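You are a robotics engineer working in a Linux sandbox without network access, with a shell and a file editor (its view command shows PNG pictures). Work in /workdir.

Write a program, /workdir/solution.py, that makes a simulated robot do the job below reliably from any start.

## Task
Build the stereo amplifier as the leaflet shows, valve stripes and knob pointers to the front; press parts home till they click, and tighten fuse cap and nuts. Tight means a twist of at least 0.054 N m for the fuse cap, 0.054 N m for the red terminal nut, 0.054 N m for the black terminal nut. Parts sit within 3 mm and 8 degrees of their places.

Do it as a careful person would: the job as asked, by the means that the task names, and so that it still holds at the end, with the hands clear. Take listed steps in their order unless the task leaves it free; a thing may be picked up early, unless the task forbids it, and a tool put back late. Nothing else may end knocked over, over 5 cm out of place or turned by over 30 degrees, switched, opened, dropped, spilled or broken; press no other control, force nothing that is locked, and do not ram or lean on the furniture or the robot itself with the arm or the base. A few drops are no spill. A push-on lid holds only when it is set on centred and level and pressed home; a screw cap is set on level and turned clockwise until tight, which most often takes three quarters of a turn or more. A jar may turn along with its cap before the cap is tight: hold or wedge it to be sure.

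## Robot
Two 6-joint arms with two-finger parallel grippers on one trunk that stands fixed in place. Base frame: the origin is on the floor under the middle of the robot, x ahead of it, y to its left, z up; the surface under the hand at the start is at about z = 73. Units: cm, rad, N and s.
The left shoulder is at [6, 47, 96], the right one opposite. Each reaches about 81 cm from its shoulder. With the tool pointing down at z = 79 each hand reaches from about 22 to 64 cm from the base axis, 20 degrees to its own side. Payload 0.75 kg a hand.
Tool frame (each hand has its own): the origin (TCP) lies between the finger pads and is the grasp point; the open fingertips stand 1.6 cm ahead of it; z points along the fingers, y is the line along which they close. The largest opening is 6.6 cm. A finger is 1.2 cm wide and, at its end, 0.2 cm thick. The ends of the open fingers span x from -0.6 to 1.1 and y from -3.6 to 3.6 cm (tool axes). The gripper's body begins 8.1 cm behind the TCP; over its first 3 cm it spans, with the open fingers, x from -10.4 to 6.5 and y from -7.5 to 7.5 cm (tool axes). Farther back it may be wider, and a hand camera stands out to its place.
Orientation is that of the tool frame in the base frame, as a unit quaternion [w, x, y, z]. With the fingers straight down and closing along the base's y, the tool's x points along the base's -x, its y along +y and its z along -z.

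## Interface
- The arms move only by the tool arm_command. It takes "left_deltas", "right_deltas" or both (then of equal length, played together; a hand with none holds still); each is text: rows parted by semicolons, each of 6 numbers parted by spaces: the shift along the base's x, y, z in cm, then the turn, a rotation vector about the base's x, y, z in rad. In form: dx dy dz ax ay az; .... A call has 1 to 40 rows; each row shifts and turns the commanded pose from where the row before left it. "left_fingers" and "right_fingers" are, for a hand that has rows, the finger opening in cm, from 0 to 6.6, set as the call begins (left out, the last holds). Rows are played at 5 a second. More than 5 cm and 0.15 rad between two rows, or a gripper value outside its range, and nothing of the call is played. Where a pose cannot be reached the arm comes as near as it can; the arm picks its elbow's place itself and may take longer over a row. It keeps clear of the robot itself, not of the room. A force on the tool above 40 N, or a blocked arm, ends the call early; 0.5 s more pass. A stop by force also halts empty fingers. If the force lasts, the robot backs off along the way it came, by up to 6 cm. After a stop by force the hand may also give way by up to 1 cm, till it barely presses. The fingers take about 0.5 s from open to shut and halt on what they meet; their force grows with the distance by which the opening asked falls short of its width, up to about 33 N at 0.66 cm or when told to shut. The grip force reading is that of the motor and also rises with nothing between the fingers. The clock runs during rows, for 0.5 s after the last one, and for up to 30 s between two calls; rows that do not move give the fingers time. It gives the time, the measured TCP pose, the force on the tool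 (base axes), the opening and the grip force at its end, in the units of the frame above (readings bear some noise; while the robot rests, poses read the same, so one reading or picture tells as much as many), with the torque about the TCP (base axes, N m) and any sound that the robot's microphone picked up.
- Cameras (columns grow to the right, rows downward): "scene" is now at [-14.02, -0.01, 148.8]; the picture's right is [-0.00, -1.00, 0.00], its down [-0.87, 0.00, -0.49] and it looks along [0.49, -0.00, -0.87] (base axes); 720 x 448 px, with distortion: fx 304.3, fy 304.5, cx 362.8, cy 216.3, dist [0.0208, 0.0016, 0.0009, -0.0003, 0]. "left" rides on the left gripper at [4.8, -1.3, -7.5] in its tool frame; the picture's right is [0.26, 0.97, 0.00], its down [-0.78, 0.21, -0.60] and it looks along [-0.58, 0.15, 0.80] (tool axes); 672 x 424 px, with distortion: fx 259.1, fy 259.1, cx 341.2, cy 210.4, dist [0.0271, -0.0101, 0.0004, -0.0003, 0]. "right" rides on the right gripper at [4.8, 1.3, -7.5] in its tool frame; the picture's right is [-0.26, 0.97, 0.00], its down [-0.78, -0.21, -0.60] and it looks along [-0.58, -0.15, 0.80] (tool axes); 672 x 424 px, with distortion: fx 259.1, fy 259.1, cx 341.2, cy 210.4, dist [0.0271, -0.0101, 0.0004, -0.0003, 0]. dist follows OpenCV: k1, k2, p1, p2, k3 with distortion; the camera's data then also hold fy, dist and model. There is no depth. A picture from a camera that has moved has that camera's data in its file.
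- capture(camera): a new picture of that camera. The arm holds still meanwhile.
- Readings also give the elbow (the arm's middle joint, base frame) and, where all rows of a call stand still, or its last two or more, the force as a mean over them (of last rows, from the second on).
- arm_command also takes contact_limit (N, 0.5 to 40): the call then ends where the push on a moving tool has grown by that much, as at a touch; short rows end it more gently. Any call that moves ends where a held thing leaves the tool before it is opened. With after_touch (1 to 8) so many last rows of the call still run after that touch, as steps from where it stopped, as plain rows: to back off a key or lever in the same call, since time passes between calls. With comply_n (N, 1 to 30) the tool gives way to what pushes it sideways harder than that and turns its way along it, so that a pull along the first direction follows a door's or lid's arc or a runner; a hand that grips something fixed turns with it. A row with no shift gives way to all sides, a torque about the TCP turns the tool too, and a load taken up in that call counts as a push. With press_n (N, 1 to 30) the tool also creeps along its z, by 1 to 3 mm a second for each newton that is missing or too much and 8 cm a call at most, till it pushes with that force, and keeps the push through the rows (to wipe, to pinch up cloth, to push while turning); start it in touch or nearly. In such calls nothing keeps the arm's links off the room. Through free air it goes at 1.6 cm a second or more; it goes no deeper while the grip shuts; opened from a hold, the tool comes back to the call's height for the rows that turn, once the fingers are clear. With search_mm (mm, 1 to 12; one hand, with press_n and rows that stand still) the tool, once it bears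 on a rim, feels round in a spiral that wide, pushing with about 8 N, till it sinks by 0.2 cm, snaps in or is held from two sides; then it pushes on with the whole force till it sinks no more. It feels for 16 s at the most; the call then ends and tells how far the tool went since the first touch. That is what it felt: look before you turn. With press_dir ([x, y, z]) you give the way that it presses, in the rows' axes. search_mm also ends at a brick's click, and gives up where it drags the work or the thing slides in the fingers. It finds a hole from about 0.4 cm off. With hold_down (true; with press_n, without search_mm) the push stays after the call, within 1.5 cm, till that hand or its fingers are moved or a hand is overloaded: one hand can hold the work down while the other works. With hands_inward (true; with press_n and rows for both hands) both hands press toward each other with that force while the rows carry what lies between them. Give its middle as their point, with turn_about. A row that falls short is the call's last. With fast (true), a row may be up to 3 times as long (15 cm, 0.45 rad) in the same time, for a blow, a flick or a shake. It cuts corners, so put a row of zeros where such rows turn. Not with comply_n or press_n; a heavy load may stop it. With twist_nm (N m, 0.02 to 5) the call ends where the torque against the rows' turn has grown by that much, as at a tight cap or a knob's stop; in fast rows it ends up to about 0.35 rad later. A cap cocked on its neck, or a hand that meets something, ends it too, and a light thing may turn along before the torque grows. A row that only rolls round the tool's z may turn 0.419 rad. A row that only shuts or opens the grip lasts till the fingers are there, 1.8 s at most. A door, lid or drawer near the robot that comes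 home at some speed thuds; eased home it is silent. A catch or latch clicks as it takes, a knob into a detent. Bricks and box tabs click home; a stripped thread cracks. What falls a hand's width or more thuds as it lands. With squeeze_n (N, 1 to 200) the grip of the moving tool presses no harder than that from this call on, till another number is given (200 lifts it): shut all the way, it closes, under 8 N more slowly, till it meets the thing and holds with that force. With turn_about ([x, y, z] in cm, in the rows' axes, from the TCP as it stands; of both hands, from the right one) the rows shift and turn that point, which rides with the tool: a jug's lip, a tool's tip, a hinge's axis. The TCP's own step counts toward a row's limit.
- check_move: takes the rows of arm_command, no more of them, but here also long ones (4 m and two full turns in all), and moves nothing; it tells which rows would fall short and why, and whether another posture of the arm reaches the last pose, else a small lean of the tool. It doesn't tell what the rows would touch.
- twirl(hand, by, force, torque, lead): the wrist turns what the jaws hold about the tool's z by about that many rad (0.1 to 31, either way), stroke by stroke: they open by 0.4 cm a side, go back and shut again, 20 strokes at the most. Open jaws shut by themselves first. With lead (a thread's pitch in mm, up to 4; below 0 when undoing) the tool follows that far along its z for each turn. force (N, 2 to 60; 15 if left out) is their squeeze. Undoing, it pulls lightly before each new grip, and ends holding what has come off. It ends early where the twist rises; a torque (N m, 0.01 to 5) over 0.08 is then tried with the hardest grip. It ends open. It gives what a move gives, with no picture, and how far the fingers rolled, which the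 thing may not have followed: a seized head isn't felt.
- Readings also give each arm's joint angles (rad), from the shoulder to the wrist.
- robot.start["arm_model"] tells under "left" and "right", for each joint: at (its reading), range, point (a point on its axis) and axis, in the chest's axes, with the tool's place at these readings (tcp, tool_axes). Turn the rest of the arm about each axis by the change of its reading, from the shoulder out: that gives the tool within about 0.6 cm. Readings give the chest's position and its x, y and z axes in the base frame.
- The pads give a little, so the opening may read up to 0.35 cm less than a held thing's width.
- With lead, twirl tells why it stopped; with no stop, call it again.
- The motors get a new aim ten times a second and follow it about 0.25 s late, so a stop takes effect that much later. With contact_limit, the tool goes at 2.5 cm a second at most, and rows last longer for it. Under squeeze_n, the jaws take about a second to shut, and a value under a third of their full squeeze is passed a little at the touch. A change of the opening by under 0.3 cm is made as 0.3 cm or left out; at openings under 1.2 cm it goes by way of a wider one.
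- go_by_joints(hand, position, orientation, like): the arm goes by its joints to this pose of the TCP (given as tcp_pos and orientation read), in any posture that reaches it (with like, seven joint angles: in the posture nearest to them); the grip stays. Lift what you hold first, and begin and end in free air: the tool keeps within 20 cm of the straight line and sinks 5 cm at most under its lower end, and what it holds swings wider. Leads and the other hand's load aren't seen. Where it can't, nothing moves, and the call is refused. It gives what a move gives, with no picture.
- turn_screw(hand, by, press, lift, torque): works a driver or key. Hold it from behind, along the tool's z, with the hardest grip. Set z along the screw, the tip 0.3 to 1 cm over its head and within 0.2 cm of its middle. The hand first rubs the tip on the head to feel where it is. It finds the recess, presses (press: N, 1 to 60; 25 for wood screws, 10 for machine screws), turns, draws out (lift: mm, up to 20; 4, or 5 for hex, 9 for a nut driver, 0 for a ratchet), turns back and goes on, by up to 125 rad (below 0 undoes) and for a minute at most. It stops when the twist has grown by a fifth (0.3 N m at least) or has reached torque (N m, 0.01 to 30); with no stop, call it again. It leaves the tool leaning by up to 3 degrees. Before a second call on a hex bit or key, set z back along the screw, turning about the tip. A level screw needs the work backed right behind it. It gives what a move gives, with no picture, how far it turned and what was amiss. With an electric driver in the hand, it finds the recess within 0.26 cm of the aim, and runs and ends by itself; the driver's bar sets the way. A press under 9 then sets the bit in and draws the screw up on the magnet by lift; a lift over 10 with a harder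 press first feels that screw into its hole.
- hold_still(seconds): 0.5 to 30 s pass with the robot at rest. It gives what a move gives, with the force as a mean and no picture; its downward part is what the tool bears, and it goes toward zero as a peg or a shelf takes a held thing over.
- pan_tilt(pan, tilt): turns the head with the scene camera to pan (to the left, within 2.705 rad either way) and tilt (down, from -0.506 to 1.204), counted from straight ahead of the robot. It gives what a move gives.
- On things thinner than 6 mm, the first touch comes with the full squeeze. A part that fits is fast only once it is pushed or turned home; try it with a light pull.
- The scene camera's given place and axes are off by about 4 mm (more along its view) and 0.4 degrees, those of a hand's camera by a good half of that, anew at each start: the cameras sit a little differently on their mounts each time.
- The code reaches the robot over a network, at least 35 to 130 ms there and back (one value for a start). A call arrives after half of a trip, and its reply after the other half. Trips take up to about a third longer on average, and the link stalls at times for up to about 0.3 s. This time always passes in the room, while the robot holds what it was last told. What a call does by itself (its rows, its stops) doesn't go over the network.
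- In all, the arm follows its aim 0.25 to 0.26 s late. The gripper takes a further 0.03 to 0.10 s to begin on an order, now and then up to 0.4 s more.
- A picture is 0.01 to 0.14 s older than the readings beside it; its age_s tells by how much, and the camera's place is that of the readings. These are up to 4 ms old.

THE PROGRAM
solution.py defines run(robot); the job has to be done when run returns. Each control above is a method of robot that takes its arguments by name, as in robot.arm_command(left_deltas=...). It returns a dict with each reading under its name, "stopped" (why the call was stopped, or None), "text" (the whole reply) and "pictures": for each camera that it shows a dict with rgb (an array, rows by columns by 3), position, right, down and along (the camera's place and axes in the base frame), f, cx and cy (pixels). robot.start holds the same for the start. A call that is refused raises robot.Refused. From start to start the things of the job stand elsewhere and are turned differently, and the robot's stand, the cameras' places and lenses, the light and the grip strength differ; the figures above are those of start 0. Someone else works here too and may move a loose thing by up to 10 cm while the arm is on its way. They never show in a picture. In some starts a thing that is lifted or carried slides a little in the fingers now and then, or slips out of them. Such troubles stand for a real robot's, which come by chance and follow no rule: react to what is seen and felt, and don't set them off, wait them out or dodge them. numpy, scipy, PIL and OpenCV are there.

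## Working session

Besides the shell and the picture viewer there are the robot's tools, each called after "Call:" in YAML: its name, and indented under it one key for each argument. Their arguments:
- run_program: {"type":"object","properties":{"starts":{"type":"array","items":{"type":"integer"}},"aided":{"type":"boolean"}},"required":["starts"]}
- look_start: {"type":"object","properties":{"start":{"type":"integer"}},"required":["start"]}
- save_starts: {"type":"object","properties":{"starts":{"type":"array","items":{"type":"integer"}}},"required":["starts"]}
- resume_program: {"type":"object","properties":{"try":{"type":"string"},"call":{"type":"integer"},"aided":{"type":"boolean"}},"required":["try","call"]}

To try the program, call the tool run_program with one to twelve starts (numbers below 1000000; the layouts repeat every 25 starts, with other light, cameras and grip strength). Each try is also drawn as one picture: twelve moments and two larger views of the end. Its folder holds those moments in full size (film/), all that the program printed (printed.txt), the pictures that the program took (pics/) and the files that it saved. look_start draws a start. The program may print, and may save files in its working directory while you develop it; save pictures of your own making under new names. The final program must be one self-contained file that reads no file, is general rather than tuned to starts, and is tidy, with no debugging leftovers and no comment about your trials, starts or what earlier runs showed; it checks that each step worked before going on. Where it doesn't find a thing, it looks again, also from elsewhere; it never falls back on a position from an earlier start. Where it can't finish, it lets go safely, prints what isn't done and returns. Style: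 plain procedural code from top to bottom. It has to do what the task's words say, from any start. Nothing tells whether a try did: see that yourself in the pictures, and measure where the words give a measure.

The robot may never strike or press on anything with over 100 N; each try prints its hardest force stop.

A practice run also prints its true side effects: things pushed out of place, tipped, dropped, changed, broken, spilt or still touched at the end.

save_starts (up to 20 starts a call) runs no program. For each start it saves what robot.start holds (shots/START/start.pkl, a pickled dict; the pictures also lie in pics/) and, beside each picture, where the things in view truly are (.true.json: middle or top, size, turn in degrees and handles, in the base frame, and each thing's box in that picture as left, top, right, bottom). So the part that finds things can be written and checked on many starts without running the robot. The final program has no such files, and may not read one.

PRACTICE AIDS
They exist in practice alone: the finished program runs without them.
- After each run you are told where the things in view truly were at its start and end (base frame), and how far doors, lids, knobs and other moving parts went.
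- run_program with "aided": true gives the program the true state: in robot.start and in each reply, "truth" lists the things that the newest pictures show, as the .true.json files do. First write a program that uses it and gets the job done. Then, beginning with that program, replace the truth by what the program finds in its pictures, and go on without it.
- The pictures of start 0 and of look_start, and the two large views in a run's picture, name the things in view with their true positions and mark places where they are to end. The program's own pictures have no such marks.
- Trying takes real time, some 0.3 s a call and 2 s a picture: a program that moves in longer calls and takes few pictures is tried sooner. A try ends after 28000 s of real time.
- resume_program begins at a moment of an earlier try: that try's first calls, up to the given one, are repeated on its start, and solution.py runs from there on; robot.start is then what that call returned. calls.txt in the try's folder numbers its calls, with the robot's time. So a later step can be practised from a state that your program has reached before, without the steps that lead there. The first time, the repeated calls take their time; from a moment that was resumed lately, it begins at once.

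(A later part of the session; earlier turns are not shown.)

```bash
cd /workdir; cat src/65*.py
```

```text
# ---------------------------------------------------------------------------
# Taking, placing and pressing parts.
# ---------------------------------------------------------------------------

def loose_opening(part, tool):
    """The widest opening around a part for which the fingers have room."""
    if part["width"] > 5:
        openings = np.linspace(WIDE_OPEN, part["width"] + 0.6, 3)
    else:
        openings = part["width"] + np.array([1.5, 1.1, 0.85, 0.6])
    spare = hand_room(obstacles(part), np.array([tool] * len(openings)), openings)
    return openings[np.argmax(np.minimum(spare + 0.2, (openings - part["width"]) / 2))]


def grips(hand, part):
    return -0.45 < ARMS[hand]["opening"] - part["width"] < 0.35 and ARMS[hand]["opening"] > 0.25


def clearing_height(part, tool):
    """How far a tool must rise for its fingertips to be above a part."""
    return max(height_span(placed(part["model"], part_pose(part)))[1] - apply(tool, FINGERTIP)[2], 0) + 0.9


def joints_over(hand, tool, height):
    """Joint readings for the given height over a tool pose, or for as much of it as is within reach."""
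    q = joints_for(hand, np.array([shifted(tool, z * Z) for z in np.linspace(height, 0.5 * height, 8)]), 0.02)
    return q[np.argmax(np.isfinite(q[:, 0]))]


def come_down(hand, goal, height):
    """Brings the tool straight down until it is the given height over a goal pose."""
    heights = np.linspace(true_tool(hand)[2, 3] - goal[2, 3], height, 3)[1:]
    path = joints_for(hand, np.array([shifted(goal, z * Z) for z in heights]), 0)
    return np.isfinite(path).all() and not drive(hand, list(path), pace=0.3, rest=2)["cut short"]


def reach_round(part, hand, grasp):
    """Brings the open fingers round a part, after a last look that it is still there. Tells whether they are."""
    goal, point = part["pose"] @ grasp, pinch_point(part)
    above = joints_over(hand, goal, max(clearing_height(part, goal), 2.2))
    if not (make_way(hand) and travel(hand, above, loose_opening(part, goal))):
        return False
    views = [take_view(hand)]
    pose, match = refit(part, views, np.array([0.15, 0.15, 0.03, 0.003, 0.003, 0.03]))
    log("before", part, pose, views, match)
    if match < 0.25:
        return False
    part["pose"], goal = pose, pose @ grasp
    lower(hand, point, goal)
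    log("hover", hand, point, goal, bearing(hand))
    if np.linalg.norm(offset_from(hand, point, goal)) < 0.3 and height_over(hand, point, goal) < 0.4:
        return True
    draw_up(hand, point, clearing_height(part, true_tool(hand)))
    return False


def let_go(part, hand):
    part.update(pose=part_pose(part), hand=None)
    ARMS[hand]["load"] = None
    command(hand, [STILL] * 3, fingers=max(loose_opening(part, true_tool(hand)), ARMS[hand]["opening"] + 0.6))
    draw_up(hand, pinch_point(part), clearing_height(part, true_tool(hand)))


def pick_up(part, hand, grasp):
    """Takes a part and lifts it. Tells whether the hand holds it."""
    if not reach_round(part, hand, grasp):
        return False
    point, rim = pinch_point(part), rim_height(part, part["pose"])
    miss = apply(inverse(true_tool(hand)) @ part["pose"] @ grasp, point) - point
    command(hand, [STILL] * 4, fingers=0, squeeze_n=200)
    log("grip", miss, ARMS[hand]["opening"])
    if grips(hand, part):
        part.update(pose=shifted(inverse(grasp), miss * (1, 0, 1)), hand=hand)
        ARMS[hand]["load"] = part
        if draw_up(hand, apply(part["pose"], part["foot"] * Z), rim + 0.4, 30 if part["fast"] else 18):
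            part["fast"] = False
            lift(hand, 3.0, rest=1)
            if grips(hand, part):
                return True
        relax(hand)
    let_go(part, hand)
    return False


def relax(hand):
    """Takes all push off the tool."""
    play(hand, [ARMS[hand]["q"] + ARMS[hand]["slack"].mean(0)], pace=0.2, rest=1)


def push_down(hand, point, goal, force):
    """Aims the joints so that a point of the tool, kept over its place in a goal pose, pushes straight down."""
    arm = ARMS[hand]
    q = joints_for(hand, shifted(goal, Z * height_over(hand, point, goal)), -0.1)
    lead = arm["slack"].mean(0) - GIVE * point_slopes(hand, point)[:, 2] * force / 100
    lead[1] += np.ptp(arm["slack"][:, 1]) / 2
    play(hand, [(arm["q"] if np.isnan(q[0]) else q) + lead], pace=0.2, rest=1)
    log("push", hand, point, goal, bearing(hand))


def sink(hand, point, goal):
    """Lowers a point of the tool straight down till it bears on something. Gives its height over a goal pose."""
    start, height = true_tool(hand), height_over(hand, point, goal)
    for _ in range(30):
        played = shift_aim(hand, [-0.4 * offset_from(hand, point, start) - (0.2 if height < 2 else 0.4) * Z])
        before, height = height, height_over(hand, point, goal)
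        log("sink", hand, point, goal, bearing(hand))
        if not played or height < -0.5 or bearing(hand) > TOUCH + 20 * max(before - height, 0):
            break
    return height


def feel_in(hand, point, goal, level):
    """Lowers a point of the tool, feeling for the hole where it bears on a rim. Tells whether it got below a level."""
    arm, rim = ARMS[hand], np.inf
    while level < sink(hand, point, goal) < rim - 0.1:
        rim = height_over(hand, point, goal)
        push_down(hand, point, goal, 8)
        lead = arm["aim"] - arm["q"]
        if height_over(hand, point, goal) > rim - 0.2:
            if not command(hand, [STILL] * 5, press_n=6, press_dir=[0, 0, -1], search_mm=5)["cut short"]:
                arm["aim"] = arm["q"] + lead
            log("feel", hand, point, goal, bearing(hand))
    return height_over(hand, point, goal) <= level


def press_home(hand, point, goal, clicks):
    """Pushes harder and harder, easing what grows sideways, until more than so many clicks have been heard."""
    arm = ARMS[hand]
    for force in (8, 15):
        if WORLD["clicks"] <= clicks:
            push_down(hand, point, goal, force)
    first, slopes = arm["force"], point_slopes(hand, point)
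    for _ in range(10):
        more = min(4.5, 34 - bearing(hand), 38 - np.linalg.norm(arm["force"]))
        change = 0.5 * (arm["force"] - first) * (1, 1, 0) - more * Z
        if (WORLD["clicks"] > clicks or height_over(hand, point, goal) < -0.8 or more < 1
                or not shift_aim(hand, [slopes.T * GIVE @ slopes @ change / 100])):
            break
        log("push", hand, point, goal, bearing(hand))


def misfit(part, place):
    """How far a part is off a place sideways and upward, and by what angle."""
    pose = inverse(place) @ part_pose(part)
    angles = [np.linalg.norm(rotvec(pose @ turned(spin, Z))) for spin in SPINS[::len(SPINS) // part["symmetry"]]]
    angle = min(angles) if part["symmetry"] <= 2 else np.arccos(np.clip(pose[2, 2], -1, 1))
    return np.array([np.hypot(*pose[:2, 3]), pose[2, 3], angle])


def entry_level(part):
    """A part that is lower than this over its seat has gone in."""
    return min(part["proud"] + 0.38, (part["proud"] + part["rise"]) / 2)


def stands_in(part, place):
    return np.all(misfit(part, place) < (0.35, entry_level(part), 0.2))


def placeable(part, places):
    """For each place, whether a held part can be set down there as it now sits in the fingers."""
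    tools = np.array(places) @ inverse(part["pose"])
    spare = hand_room(obstacles(part), tools, np.full(len(tools), part["width"] + 0.3))
    return np.isfinite(joints_for(part["hand"], tools, 0.02)[:, 0]) & (spare > -0.2)


def take_aim(part, anchor, place, hands):
    """Looks how a held part sits in the fingers. Gives its foot as a point of the tool, the tool's goal,
    if need be with the part a little turned or tilted, and whether the hand can get there."""
    measure_in_hand(part, [take_view(hand) for hand in hands])
    places = [WORLD[anchor] @ place @ turned(spin, Z) @ turned(tilt, part["pose"][1, :3])
              for tilt in (0, 0.035, -0.035, 0.07, -0.07)
              for spin in ((0, 0.1, -0.1, 0.2, -0.2) if part["symmetry"] > 2 else (0,))]
    possible = placeable(part, places)
    return apply(part["pose"], part["foot"] * Z), places[np.argmax(possible)] @ inverse(part["pose"]), possible.any()


def put(part, place):
    """Sets a held part in a place, and presses it home where it clicks. Tells whether it is there."""
    hand, rim, clicks = part["hand"], rim_height(part, place), WORLD["clicks"]
    anchor = "chassis" if place[2, 3] > WORLD["chassis"][2, 3] and rim else "bench"
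    place, hands = inverse(WORLD[anchor]) @ place, [hand]
    latches = anchor == "chassis" and part["fastening"] == "click"
    point, goal, possible = take_aim(part, anchor, place, hands)
    if not (travel(hand, joints_over(hand, goal, rim + 2.0)) and grips(hand, part)):
        return False
    hands += [OTHER[hand]] * bool(rim and watch(part))
    point, goal, possible = take_aim(part, anchor, place, hands)
    for _ in range(3):
        if not (grips(hand, part) and possible and come_down(hand, goal, rim + 1)):
            break
        if not rim:
            lower(hand, point, shifted(goal, 0.3 * Z))
            sink(hand, point, goal)
            relax(hand)
            return height_over(hand, point, goal) < 0.8
        point, goal, possible = take_aim(part, anchor, place, hands)
        lower(hand, point, shifted(goal, rim * Z))
        log("hover", hand, point, goal, bearing(hand))
        entered = feel_in(hand, point, goal, entry_level(part))
        for again in (latches, False):
            if entered and latches:
                press_home(hand, point, goal, clicks)
            relax(hand)
            point, goal, possible = take_aim(part, anchor, place, hands)
            part["fast"] = WORLD["clicks"] > clicks
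            entered = stands_in(part, WORLD[anchor] @ place) or (entered and not latches)
            log("misfit", misfit(part, WORLD[anchor] @ place), entered, part["fast"])
            if part["fast"] or not (entered and again):
                break
        if part["fast"] or entered:
            return True
        draw_up(hand, point, rim + 1.8 - height_over(hand, point, goal))
    return False


def put_away(part, origin):
    """Puts a held part back where it came from, or else down wherever the hand can."""
    model, turn = obstacles(part), frame(turn=part_pose(part)[:3, :3])
    places = [origin] + [pose @ turned(spin, Z) for lying in (False, True)
                         for pose in resting_places(part, model, lying)
                         for spin in SPINS[::6 if part["symmetry"] == 2 else 1]
                         if abs((pose @ turned(spin, Z) @ inverse(part["pose"]))[2, 1]) < 0.3]
    places += [frame(on_bench((x, y, MAT_LEVEL - height_span(placed(part["model"], turn))[0]))[:3, 3]) @ turn
               for x, y in free_spots(part, model)]
    for place in np.array(places)[placeable(part, places)][:9:4]:
        if not grips(part["hand"], part) or put(part, place):
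            break
    let_go(part, part["hand"])


def transfer(part, move):
    """Carries out a planned move. Tells whether the part got to its place."""
    origin, part["width"] = part["pose"], move["width"]
    chassis = WORLD["chassis"]
    log("plan", move)
    if not pick_up(part, move["hand"], move["grasp"]):
        return False
    if not put(part, WORLD["chassis"] @ inverse(chassis) @ move["place"] if move["last"] else move["place"]):
        log("put failed")
        put_away(part, origin)
        return False
    let_go(part, move["hand"])
    return True


def press_on_top(part):
    """Presses a part that stands in its seat home with the fingertips. Tells whether it clicked."""
    opening, clicks = 0.85 * part["radius"], WORLD["clicks"]
    table = grasp_table([(0, rot(pitch * Y), opening, 6 - 6 * np.cos(pitch)) for pitch in PITCHES], FINGERTIP)
    top = frame(apply(part["pose"], part["top"] * Z))
    costs = grasp_costs(dict(part, symmetry=1), top, table, obstacles(part), gaps=((0, 0),))
    k, row, spin = np.unravel_index(np.argmin(costs), costs.shape)
    hand, goal = list(SIDE)[k], top @ table["tool"][row, spin]
    if np.isinf(costs.min()) or not (make_way(hand) and travel(hand, joints_over(hand, goal, 2.0), opening)):
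        return False
    log("top", hand, np.degrees(PITCHES[row]))
    take_view(hand)
    lower(hand, FINGERTIP, shifted(goal, 0.3 * Z))
    sink(hand, FINGERTIP, goal)
    press_home(hand, FINGERTIP, shifted(goal, -0.4 * Z), clicks)
    relax(hand)
    draw_up(hand, FINGERTIP, 1.5)
    return WORLD["clicks"] > clicks
```

```bash
cd /workdir; cat src/80*.py src/62*.py
```

```text
# ---------------------------------------------------------------------------
# The job.
# ---------------------------------------------------------------------------

def search_everywhere(need):
    search(WORLD["bench"][:3, 3], 100, need)


def nearest_loose(name, seat):
    loose = [part for part in WORLD["parts"] if part["name"] == name and not part["fitted"]]
    return min(loose, key=lambda part: np.linalg.norm((part["pose"] - on_chassis(seat))[:3, 3]), default=None)


def fasten(part, seat):
    """Presses or screws home a part that stands in its seat, and looks at it again."""
    if part["fastening"] == "click":
        part["fast"] = press_on_top(part)
    else:
        part["fast"] = screw_down(part, on_chassis(seat))
    inspect(part)


def bring_on(part, seat, whim):
    """Takes a part to its seat or on toward it, or else clears a neighbour away. Tells whether the part got on."""
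    move = plan_transfer(part, on_chassis(seat), obstacles(part), whim)
    if move:
        return transfer(part, move)
    log("no plan")
    near = neighbours(part)
    for count, other in enumerate(near, 1):
        if plan_transfer(part, on_chassis(seat), obstacles(part, *near[:count])):
            move = plan_transfer(other, None, obstacles(other), whim) if inspect(other) else None
            if move:
                transfer(other, move)
                break
    return False


def carry_out(name, seat):
    """Fits one part, trying again where something goes amiss. Tells whether it is fast in its place."""
    setbacks = 0
    for _ in range(14):
        part = nearest_loose(name, seat)
        if not part or not (inspect(part) or part["fast"]):
            if part and setbacks < 3:
                search(middle_of(part), 14, 3)
            if not nearest_loose(name, seat) or setbacks >= 3:
                search_everywhere(4)
            setbacks += 1
            continue
        if stands_in(part, on_chassis(seat)) or part["fast"]:
            if part["fastening"] != "loose" and not part["fast"]:
                fasten(part, seat)
            off = misfit(part, on_chassis(seat))
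            log("seated", part, off)
            if (part["fast"] or part["fastening"] == "loose") and np.all(off < (0.8 + 0.1 * min(setbacks, 2)) * ALLOWED):
                part["fitted"] = True
                return True
            setbacks += 1
            if part["fastening"] == "screw" and off[1] < 0.6 * part["proud"]:
                continue
        setbacks += not bring_on(part, seat, min(setbacks, 2))
    return False


def run(robot):
    set_up_arms(robot)
    steps = list(STEPS)
    try:
        if find_bench():
            calibrate_arms()
            for need in (2.5, 5):
                if len(WORLD["parts"]) < len(STEPS):
                    search_everywhere(need)
            while steps and carry_out(*steps[0]):
                steps.pop(0)
    except robot.Refused as refusal:
        print("The robot refused a call:", refusal)
    if "bench" in WORLD:
        for arm in ARMS.values():
            if arm["load"]:
                put_away(arm["load"], part_pose(arm["load"]))
        for hand in SIDE:
            make_way(hand)
    print("Not done: " + ", ".join(name for name, _ in steps) if steps else "The amplifier is built.")
# ---------------------------------------------------------------------------
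# Looking at a part closely, where it rests and in the hand.
# ---------------------------------------------------------------------------

# How far a part may shift and turn in the fingers, about the tool's axes.
GRIP_SPREAD = np.array([0.25, 0.06, 0.25, 0.03, 0.12, 0.03])


def axis_points(part, shares):
    return apply(part_pose(part), np.outer(shares, Z * part["top"]))


def look_closely(part, views):
    """One more view of a resting part, from a new direction that tells which way round it is."""
    target = middle_of(part)
    distance = 7 + part["top"] + 1.5 * part["radius"]
    eyes = eyes_around(target, (distance, distance + 5), (20, 35, 50, 70))
    ways = unit(eyes - target)
    local = ways @ part["pose"][:3, :3]
    telling = -local[:, 0] if part["name"].endswith("valve") else np.abs(local[:, 2])
    costs = (0.2 * np.linalg.norm(eyes - target, axis=1) - 2.5 * np.minimum(telling, 0.8)
             - 4 * share_seen(obstacles(part), axis_points(part, (0.1, 0.5, 1)), eyes))
    for view in views:
        costs += 3 * np.exp(-np.sum((ways - unit(view["pose"][:3, 3] - target)) ** 2, 1) / 0.4)
    for hand in sorted(SIDE, key=lambda hand: np.linalg.norm(shoulder(hand) - target)):
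        make_way(hand)
        if look_from(hand, target, eyes, costs):
            return [take_view(hand)]
    return []


def neighbours(part):
    """The loose parts near a part, the nearest first."""
    distances = [(np.linalg.norm(middle_of(other) - middle_of(part)), k) for k, other in enumerate(WORLD["parts"])
                 if other is not part and not other["fitted"]]
    return [WORLD["parts"][k] for distance, k in sorted(distances) if distance < 10]


def refit(part, views, spread):
    """The pose and the match of a resting part that may have moved a little."""
    return fit_pose(part["model"], views, joined([WORLD["fixtures"], parts_model(part)]), part["pose"],
                    frame(middle_of(part)), spread)


def inspect(part):
    """Finds out just how a part and its neighbours rest. Tells whether it is about where it was thought to be."""
    views = look_closely(part, [])
    for round_ in range(4 if views else 0):
        views += look_closely(part, views)
        guesses = [part["pose"], hole_at(part, part["pose"])]
        if round_ == 0 and guesses[1] is None:
            maps = [tint_map(view) for view in views]
            strike_off(maps, parts_model(part))
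            guesses.append(likeliest_pose(part, maps, ground_grid(0.5, middle_of(part), 2)))
        pose, match, margin = max((resting_pose(part, guess, views) for guess in guesses if guess is not None),
                                  key=lambda fit: fit[1])
        log("inspect", part, pose, views, match, margin)
        if match < 0.35:
            return False
        part["pose"] = pose
        if margin > 15:
            break
    for other in neighbours(part) if views else []:
        pose, match = refit(other, views, 0.5 * RESTING_SPREAD)
        if match > 0.5:
            other["pose"] = pose
    return bool(views)


def watch(part):
    """Has the free hand look at a held part's foot, across the other's line of sight. Tells whether it can."""
    hand, target = part["hand"], part_pose(part)[:3, 3]
    balls = moved_balls(true_tool(hand), SHUT_HAND + ARMS[hand]["opening"] * HAND_SPREAD)
    model = joined([obstacles(part)] + [solid(BALL, ball[:3], [ball[3]] * 3, SHINY) for ball in balls])
    eyes = eyes_around(target, (11, 14, 18, 23), (12, 22, 35, 50))
    own = unit((true_tool(hand) @ camera_mount(hand))[:3, 3] - target)
    points = np.vstack([axis_points(part, (0, 0.25, 0.5)), target + part["radius"] * np.array([X, Y, -X, -Y])])
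    costs = (0.2 * np.linalg.norm(eyes - target, axis=1) + 2 * (unit(eyes - target) @ own) ** 2
             - 6 * share_seen(model, points, eyes))
    return look_from(OTHER[hand], target + 0.2 * part["top"] * Z, eyes, costs)


def measure_in_hand(part, views):
    """Fits a held part's pose to views taken where the hand now is."""
    tool = true_tool(part["hand"])
    pivot, others = tool @ frame(pinch_point(part)), joined([WORLD["fixtures"], parts_model(part)])
    fits = [(0.25, part_pose(part))]
    for pitch, share, doubt in ((0, 0.4, 0), (0, 1, 0.02), (-0.3, 1, 0.07), (0.3, 1, 0.07)):
        guess = stepped(part_pose(part), pivot, np.r_[0, 0, 0, pitch * Y])
        pose, match = fit_pose(part["model"], views, others, guess, pivot, share * GRIP_SPREAD)
        fits.append((match - doubt, pose))
    match, pose = max(fits, key=lambda fit: fit[0])
    log("held", part, pose, views, match)
    part["pose"] = inverse(tool) @ pose
```

```bash
cd /workdir; cat src/58*.py src/59*.py src/42*.py
```

```text
# ---------------------------------------------------------------------------
# Finding the loose parts: by their colours first, and then by their edges.
# ---------------------------------------------------------------------------

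# The colours that parts are found by, and the middle and spread of the hues that each shows.
TINTS = np.array([[SHINY, (3.1, -0.25, 0), (0.25, 0.25, 0.08)], [BLACK, (2.45, -0.12, -0.04), (0.2, 0.2, 0.08)],
                  [BLUE, (2.75, -2.0, -0.3), (0.25, 0.35, 0.15)], [CREAM, (3.2, 0.15, 0.17), (0.15, 0.2, 0.09)],
                  [RED, (2.75, 1.5, -1.7), (0.25, 0.6, 0.5)], [GREEN, (2.7, -0.7, 2.3), (0.3, 0.5, 0.8)]])
CELL = 3
# The corners of the ground that is searched, in the bench's frame.
GROUND = np.array([(-23, -56), (21, 56.1)])


def tint_map(view):
    """A coarse map of a view: how far off known things are, and how much better each tint fits than they do."""
    pixels = np.mgrid[:view["size"][0]:CELL, :view["size"][1]:CELL].T.astype(float)
    model, shape = joined([WORLD["fixtures"], WORLD["surroundings"]]), pixels.shape[:2]
    first, depth, normal = cast(model, view["pose"][:3, 3], unit(rays(view, pixels.reshape(-1, 2))))
    expected = shaded(model, first, normal).reshape(*shape, 3)
    depth = depth.reshape(shape) * in_sight(view, pixels)
    seen = sample(cv2.GaussianBlur(view["image"], (0, 0), 1), pixels)
    level = (depth > 0) & (normal[:, 2].reshape(shape) > 0.9) & (expected[..., 0] > 0)
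    seen = hues(seen / (np.median(seen[level] / expected[level], 0) if level.any() else 1))
    plain = hues(expected)
    roughness = (ndimage.morphological_gradient(seen[..., 0], 3)
                 - 5 * ndimage.morphological_gradient(plain, (5, 5, 1)).sum(-1))
    gap = seen - plain
    gap[..., 0] = np.abs(gap[..., 0] - gap[..., 0].clip(-0.2, 0.1)) + (roughness - 0.05).clip(0)
    odd = np.linalg.norm(gap / (np.abs(plain) * (0, 0.12, 0.25) + (0.1, 0.15, 0.06)), axis=-1).clip(0, 3)
    odd[expected[..., 0] < 0] = 1.5
    gains = odd[..., None] - np.linalg.norm((seen[..., None, :] - TINTS[:, 1]) / TINTS[:, 2], axis=-1)
    return dict(view, pixels=pixels, depth=depth, gains=(gains / 1.5).clip(-1, 1))


def strike_off(maps, model):
    """Takes what a model covers out of the maps."""
    model = dict(model, half=model["half"] + 0.15)
    for view in maps:
        depth = cast(model, view["pose"][:3, 3], unit(rays(view, view["pixels"].reshape(-1, 2))))[1]
        depth = depth.reshape(view["depth"].shape)
        covered = depth < view["depth"]
        view["depth"][covered], view["gains"][covered] = depth[covered], view["gains"][covered].clip(-1, 0)


def sighted(view, points):
    """How well a map shows each point, and its row and column there."""
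    pixels = project(view, points)
    column, row = np.moveaxis((pixels / CELL + 0.5).astype(int) * in_sight(view, pixels)[..., None], -1, 0)
    distance = np.linalg.norm(points - view["pose"][:3, 3], axis=-1)
    return (distance < view["depth"][row, column]) * (2 - distance / 22).clip(0, 1), row, column


def likeness(maps, points, tints):
    """For each point, how much the maps look like its tint there."""
    total, weights = 0, 0.5
    for view in maps:
        weight, row, column = sighted(view, points)
        total, weights = total + weight * view["gains"][row, column, tints], weights + weight
    return total / weights


def ground_grid(step, around, reach):
    """Points around a place on the table, the mat, the racks and the chassis."""
    middle = apply(inverse(WORLD["bench"]), around)[:2].clip(*GROUND)
    low, high = (middle - reach).clip(*GROUND), (middle + reach).clip(*GROUND)
    points = np.moveaxis(np.mgrid[low[0]:high[0]:step, low[1]:high[1]:step, TABLE_LEVEL:0:10][..., 0], 0, -1)
    points = apply(WORLD["bench"], points)
    slabs = chosen(WORLD["fixtures"], (WORLD["fixtures"]["form"] == BOX) & (WORLD["fixtures"]["half"][:, 0] > 1))
    for centre, turn, half in zip(slabs["centre"], slabs["turn"], slabs["half"]):
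        over = np.all(np.abs((points - centre) @ turn)[..., :2] < half[:2], -1)
        points[over, 2] = np.maximum(points[over, 2], centre[2] + half[2])
    return points


def body_points(part):
    """Points that fill a part, and the tint of each."""
    model, side = part["model"], np.linspace(-0.75, 0.75, 3) * part["radius"]
    points = np.array(list(itertools.product(side, side, np.linspace(0.15, part["top"] - 0.15, 5), [0])))
    if part["symmetry"] != 2:
        points = points[points[:, 0] * points[:, 1] == 0]
    inside = np.array([room(chosen(model, [k]), points, 1) < 0.05 for k in range(len(model["form"]))])
    tints = np.argmin(np.linalg.norm(model["colour"][inside.argmax(0), None] - TINTS[:, 0], axis=2), 1)
    return points[inside.any(0), :3], tints[inside.any(0)]


def best_by_colour(part, maps, spot, tilt):
    """Of the poses in which a part rests near a spot with a given tilt, the score and pose of the best."""
    points, tints = body_points(part)
    pose = turned(tilt, Y) @ frame(-part["top"] / 2 * Z)
    spot = spot - height_span(placed(part["model"], pose))[0] * Z
    poses = np.array([frame(spot, rot(yaw * Z)) @ pose
                      for yaw in (SPINS if np.sin(tilt) > 0.1 or part["symmetry"] == 2 else [0])])
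    for step in (0.16 * part["top"] + 0.2, 0.05 * part["top"] + 0.1):
        poses = np.concatenate([shifted(poses, (x * step, y * step, 0)) for x in range(-2, 3) for y in range(-2, 3)])
        scores = likeness(maps, points @ np.swapaxes(poses[:, :3, :3], 1, 2) + poses[:, None, :3, 3], tints)
        scores = np.mean([scores[:, tints == tint].mean(1) for tint in set(tints)], 0)
        poses = poses[np.argsort(-scores)[:8]]
    return scores.max(), poses[0]


def confirmed(part, maps, pose):
    """A part's pose as fitted to the views that show it best, and the share of its edges that they have."""
    points = apply(pose, body_points(part)[0])
    views = sorted(maps, key=lambda view: -sighted(view, points)[0].sum())[:4]
    return fit_pose(chosen(part["model"], ~marks_of(part)), views, joined([WORLD["fixtures"], parts_model(part)]),
                    pose, frame(middle_of(part, pose)), RESTING_SPREAD)


def likeliest_pose(part, maps, ground):
    """Where a part that is not in a rack most likely rests, or None."""
    points, tints = body_points(part)
    hope = likeness(maps, ground + min(part["radius"], 1.4) * Z, tints.max())
    hope = ndimage.uniform_filter(hope, 1 + 2 * int(1.4 * part["radius"] * np.mean(tints == tints.max())))
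    model, found = obstacles(part), [(0.6, None)]
    for _ in range(4):
        spot = ground.reshape(-1, 3)[np.argmax(hope)]
        if hope.max() < -0.2:
            break
        hope[np.linalg.norm(ground - spot, axis=2) < 1 + part["top"] / 2] = -1
        near = sorted(maps, key=lambda view: -sighted(view, spot + points)[0].sum())[:6]
        guesses = [best_by_colour(part, near, spot, tilt)
                   for tilt in ((0.4, np.pi / 2) if part["symmetry"] == 2 else (0, np.pi / 2, np.pi))]
        for colour, guess in guesses:
            if colour > max(0, max(score for score, _ in guesses) - 0.25):
                pose, match = confirmed(part, maps, guess)
                sunk = room(model, np.column_stack([apply(pose, points), np.zeros(len(points))]), 1) < -0.2
                found.append((match + 0.7 * colour - 2 * sunk.mean(), pose))
                log("candidate", part, pose, match, found[-1][0])
    return max(found, key=lambda one: one[0])[1]


def find_parts(maps, ground):
    """Looks for the parts that are missing, in their racks first."""
    by_size = sorted(STEPS, key=lambda step: -KINDS[step[0]]["radius"] * KINDS[step[0]]["top"])
    for name, hole in RACK_HOLES + [(name, None) for name, _ in by_size]:
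        if sum(part["name"] == name for part in WORLD["parts"]) == sum(step[0] == name for step in STEPS):
            continue
        part = new_part(name, None)
        if hole:
            pose, match = confirmed(part, maps, on_bench(hole))
            log("candidate", part, pose, match, 0)
            if match > 0.4 and np.linalg.norm(difference(pose, on_bench(hole))[:5]) < 0.6:
                part["pose"] = pose
        else:
            part["pose"] = likeliest_pose(part, maps, ground)
        if part["pose"] is not None:
            WORLD["parts"].append(part)
            strike_off(maps, placed(part["model"], part["pose"]))
def calibrate_arms():
    """Each hand looks at the chassis in many postures, from well above it at first."""
    for hand in SIDE:
        drive(hand, [home_joints(hand)])
    WORLD["unseen"] = [unseen_model()]
    for hand, side in SIDE.items():
        target = on_bench((-1, 7 * side, 0))[:3, 3]
        for distance in (24, 22, 18, 16, 16, 16):
            eyes = eyes_around(target, (distance, distance + 4), (45, 60, 75))
            if look_from(hand, target, eyes, 0.2 * np.linalg.norm(eyes - target, axis=1), novelty=3):
                take_view(hand)
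        go_home(hand)


def survey(ground, need):
    """Maps of views that show each point of the ground about as often as needed."""
    model, maps = obstacles(), []
    lack = np.where(room(model, np.insert(ground, 3, 0.3, -1), 1) > 0, need, 0.0)
    for hand, side in SIDE.items():
        make_way(hand)
        while True:
            own = lack.clip(0) * (side * ground[..., 1] > -1)
            wanted = ndimage.gaussian_filter(own, 2.5, mode="constant") * (own > 0)
            if wanted.max() < 0.15 * need:
                break
            target = ground.reshape(-1, 3)[np.argmax(wanted)]
            near = (np.linalg.norm(ground - target, axis=-1) < 7) & (own > 0)
            eyes = eyes_around(target, (17, 21, 27), (45, 60, 75))
            costs = 0.15 * np.linalg.norm(eyes - target, axis=1) - 2 * unit(eyes - target)[:, 2]
            costs -= 5 * share_seen(model, ground[near][::3], eyes)
            for view in maps:
                costs += 2 * np.exp(-np.sum((eyes - view["pose"][:3, 3]) ** 2, 1) / 60)
            there = look_from(hand, target, eyes, costs, novelty=0.5)
            lack[near] -= 0.15 * need if there else need
            if there:
                maps.append(tint_map(take_view(hand)))
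                strike_off(maps[-1:], parts_model())
                lack -= sighted(maps[-1], ground)[0]
        go_home(hand)
    return maps


def search(around, reach, need):
    """Forgets the loose parts near a place, and looks there for all that are missing."""
    WORLD["parts"] = [part for part in WORLD["parts"]
                      if part["fitted"] or np.linalg.norm(middle_of(part) - around) > reach - 5]
    WORLD["unseen"] = [unseen_model()]
    maps = survey(ground_grid(2, around, reach) + 0.8 * Z, need)
    WORLD["unseen"] = []
    if maps:
        find_parts(maps, ground_grid(0.5, around, reach))
    log("search", maps, reach)
# ---------------------------------------------------------------------------
# The parts. A part's origin is the middle of the face that it is seated on; as
# fitted, its z points up and its stripe or pointer faces -x.
# ---------------------------------------------------------------------------

BLUE, CREAM, GREEN, IRON = (50, 80, 165), (240, 225, 190), (40, 150, 55), (85, 85, 92)
EBONY, GOLD = (60, 50, 48), (200, 160, 60)


def kind(solids, radius, grips, rise, proud, fastening="click", symmetry=24):
    """Its radius and the heights to grip it at, the best first; how high over its seat it meets the rim,
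    and how high it stands there before it is fastened; and its number of like ways round."""
    model = joined(solids)
    foot, top = height_span(model)
    return {"model": model, "radius": radius, "grips": grips, "rise": rise, "proud": proud, "fastening": fastening,
            "symmetry": symmetry, "foot": foot, "top": top}


def rod(low, high, radius, colour, **more):
    return cylinder(0, 0, low, high, radius, colour, **more)


def nut(colour):
    return kind([rod(0.33, 1.58, 0.88, colour), rod(0, 0.33, 0.6, colour), rod(-0.005, 1.585, 0.24, HOLE)],
                0.88, (1.05,), 1.05, 0.6, "screw")


def valve(bulb, dome, plate, mica, base, **handling):
    """A valve, from the profiles of its glass, the heights and size of its plate, and its base."""
    return kind([lathed(bulb, GLASS, weight=0.5), lathed(bulb[-1:] + dome, SHINY), box(0, 0, *plate, IRON, weight=0.5)]
                + [rod(z, z + 0.03, mica, SHINY, weight=0.5) for z in (plate[0] - 0.03, plate[1])] + base,
                symmetry=1, **handling)


def octal_base(colour):
    return [rod(0, 1.95, 1.53, colour), box(-1.57, 0, 0.16, 1.93, 0.02, 0.44, WHITE),
            rod(-1.35, 0, 0.95, SHINY, weight=0)]


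KINDS = {
    "cartridge fuse": kind([rod(0.63, 2.56, 0.29, GLASS), rod(0, 0.63, 0.3, SHINY), rod(2.56, 3.19, 0.3, SHINY)],
                           0.3, (2.75,), 1.65, 0.4, "loose"),
    "pilot lamp jewel": kind([rod(0, 0.87, 0.89, SHINY), rod(-0.63, 0, 0.47, SHINY),
                              lathed([(0.87, 0.75), (1.32, 0.56), (1.51, 0.1)], GREEN)],
                             0.89, (0.68,), 0.63, 0.2),
    "fuse cap": kind([rod(0, 2.48, 0.97, BLACK), rod(-0.005, 0.1, 0.6, HOLE)], 0.97, (1.6, 1.0, 2.0), 0.7, 0.35, "screw"),
    "black terminal nut": nut(BLACK),
    "red terminal nut": nut(RED),
    "pointer knob": kind([lathed([(0, 1.43), (1.92, 1.37), (2.09, 1.23)], CREAM),
                          box(-0.73, 0, 2.09, 2.11, 1.32, 0.26, BLACK)], 1.43, (1.3,), 1.4, 0.2, symmetry=1),
    "output transformer": kind([box(0, 0, 0, 5.06, 5.12, 5.12, IRON, fillet=0.3), box(0, 0, 5.06, 5.08, 0.6, 4, GOLD)]
                               + [cylinder(0, y, -1.05, 0, 0.17, BRASS) for y in (-1.5, 1.5)],
                               2.56, (2.7, 3.8, 1.5), 1.05, 0.27, symmetry=2),
    "smoothing capacitor": kind([rod(0, 5.78, 1.46, BLUE, fillet=0.15), rod(5.78, 5.8, 1.2, WHITE)],
                                1.46, (4.0, 2.8, 4.9, 1.4), 1.15, 0.1),
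    "valve shield": kind([rod(0, 6.27, 1.38, SHINY), rod(-0.005, 0.1, 1.25, BLACK), rod(6.2, 6.275, 0.56, HOLE)],
                         1.38, (4.4, 3.1, 5.4, 1.5), 5.9, 0.2),
    "small driver valve": valve([(0, 1.04), (4.1, 1.04)], [(4.62, 0.74), (4.93, 0.2)], (0.73, 3.3, 0.59, 1.27), 0.81,
                                [box(-1.05, 0, 0.15, 1.95, 0.02, 0.43, SHINY, weight=0.3),
                                 rod(-0.65, 0, 0.6, SHINY, weight=0)],
                                radius=1.04, grips=(1.4, 2.4, 3.5), rise=0.65, proud=0.33),
    "output valve": valve([(1.95, 1.46), (6.8, 1.46)], [(7.62, 1.2), (7.92, 0.5)], (2.82, 5.95, 1.0, 1.73), 1.2,
                          octal_base(EBONY), radius=1.46, grips=(4.6, 6.0), rise=1.35, proud=0.2),
    "rectifier valve": valve([(1.95, 1.4), (4.84, 1.93), (5.93, 1.99), (7.6, 1.61)], [(8.63, 1.07), (9.12, 0.23)],
                             (2.95, 6.55, 1.0, 1.78), 1.18, octal_base(BROWN),
                             radius=1.97, grips=(5.4,), rise=1.35, proud=0.2),
}

# The leaflet's steps: each part and its seat on the chassis.
STEPS = [("cartridge fuse", (-6.4, 0, 0.1)),
         ("fuse cap", (-6.4, 0, 1.05)), ("pilot lamp jewel", (-4.2, -15, 0.75)),
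         ("red terminal nut", (-1.8, 15, 0.7)), ("black terminal nut", (-6.4, 15, 0.7)),
         ("pointer knob", (-6, -9.8, 0.2)), ("pointer knob", (-6, 9.8, 0.2)),
         ("output transformer", (7, -13.3, 1.15)), ("output transformer", (7, 13.3, 1.15)),
         ("smoothing capacitor", (7, -7, 0.05)), ("smoothing capacitor", (7, 7, 0.05)),
         ("small driver valve", (-2.6, 5.3, 0.92)), ("small driver valve", (-2.6, -5.3, 0.92)),
         ("valve shield", (-2.6, 5.3, 0.05)), ("valve shield", (-2.6, -5.3, 0.05)),
         ("output valve", (0, -10.5, 1.45)), ("rectifier valve", (0, 0, 1.45)), ("output valve", (0, 10.5, 1.45))]

# How far a part may be off its seat sideways, upward and by angle, and the twist in N m that is taken for tight.
ALLOWED = np.array([0.3, 0.3, np.radians(8)])
TIGHT = 0.08

# The holes of the racks: where a part that stands in one has its origin.
RACK_HOLES = [("output valve", (7.3, 39, -3.65)), ("output valve", (7.3, 31.5, -3.65)),
              ("rectifier valve", (7.3, 24, -3.65)),
              ("small driver valve", (7.3, -23, -4.04)), ("small driver valve", (7.3, -29.5, -4.04)),
              ("cartridge fuse", (7.3, -35.5, MAT_LEVEL)), ("pilot lamp jewel", (7.3, -40.5, -4.04))]


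def on_bench(position, turn=None):
    return WORLD["bench"] @ frame(position, turn)


def on_chassis(position):
    return WORLD["chassis"] @ frame(position)


def hole_at(part, pose):
    """The hole of a rack or the seat that a part would stand in at a pose, or None."""
    holes = [on_bench(hole) for name, hole in RACK_HOLES if name == part["name"]]
    holes += [on_chassis(seat) for name, seat in STEPS if name == part["name"]]
    return next((hole for hole in holes if pose[2, 2] > 0.9 and np.linalg.norm((hole - pose)[:3, 3]) < 1), None)


def rim_height(part, pose):
    return 0 if hole_at(part, pose) is None else part["rise"]


def place_chassis(pose):
    """Notes where the chassis stands; what is fitted goes along with it."""
    for part in WORLD["parts"]:
        if part["fitted"]:
            part["pose"] = pose @ inverse(WORLD["chassis"]) @ part["pose"]
    WORLD["chassis"] = pose
    WORLD["fixtures"] = joined([placed(chassis_model(), pose), placed(bench_model(), WORLD["bench"])])


def new_part(name, pose):
    return dict(KINDS[name], name=name, pose=pose, hand=None, fast=False, fitted=False)


def part_pose(part):
    """Where a part is. The pose of a held part is kept in its hand's tool frame."""
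    return true_tool(part["hand"]) @ part["pose"] if part["hand"] else part["pose"]


def middle_of(part, pose=None):
    return apply(part_pose(part) if pose is None else pose, Z * part["top"] / 2)


def parts_model(*left_out):
    return joined([chosen(WORLD["fixtures"], slice(0))]
                  + [placed(part["model"], part_pose(part)) for part in WORLD["parts"]
                     if not any(part is other for other in left_out)])


def obstacles(*left_out):
    return joined([WORLD["fixtures"], WORLD["surroundings"], parts_model(*left_out)])
```

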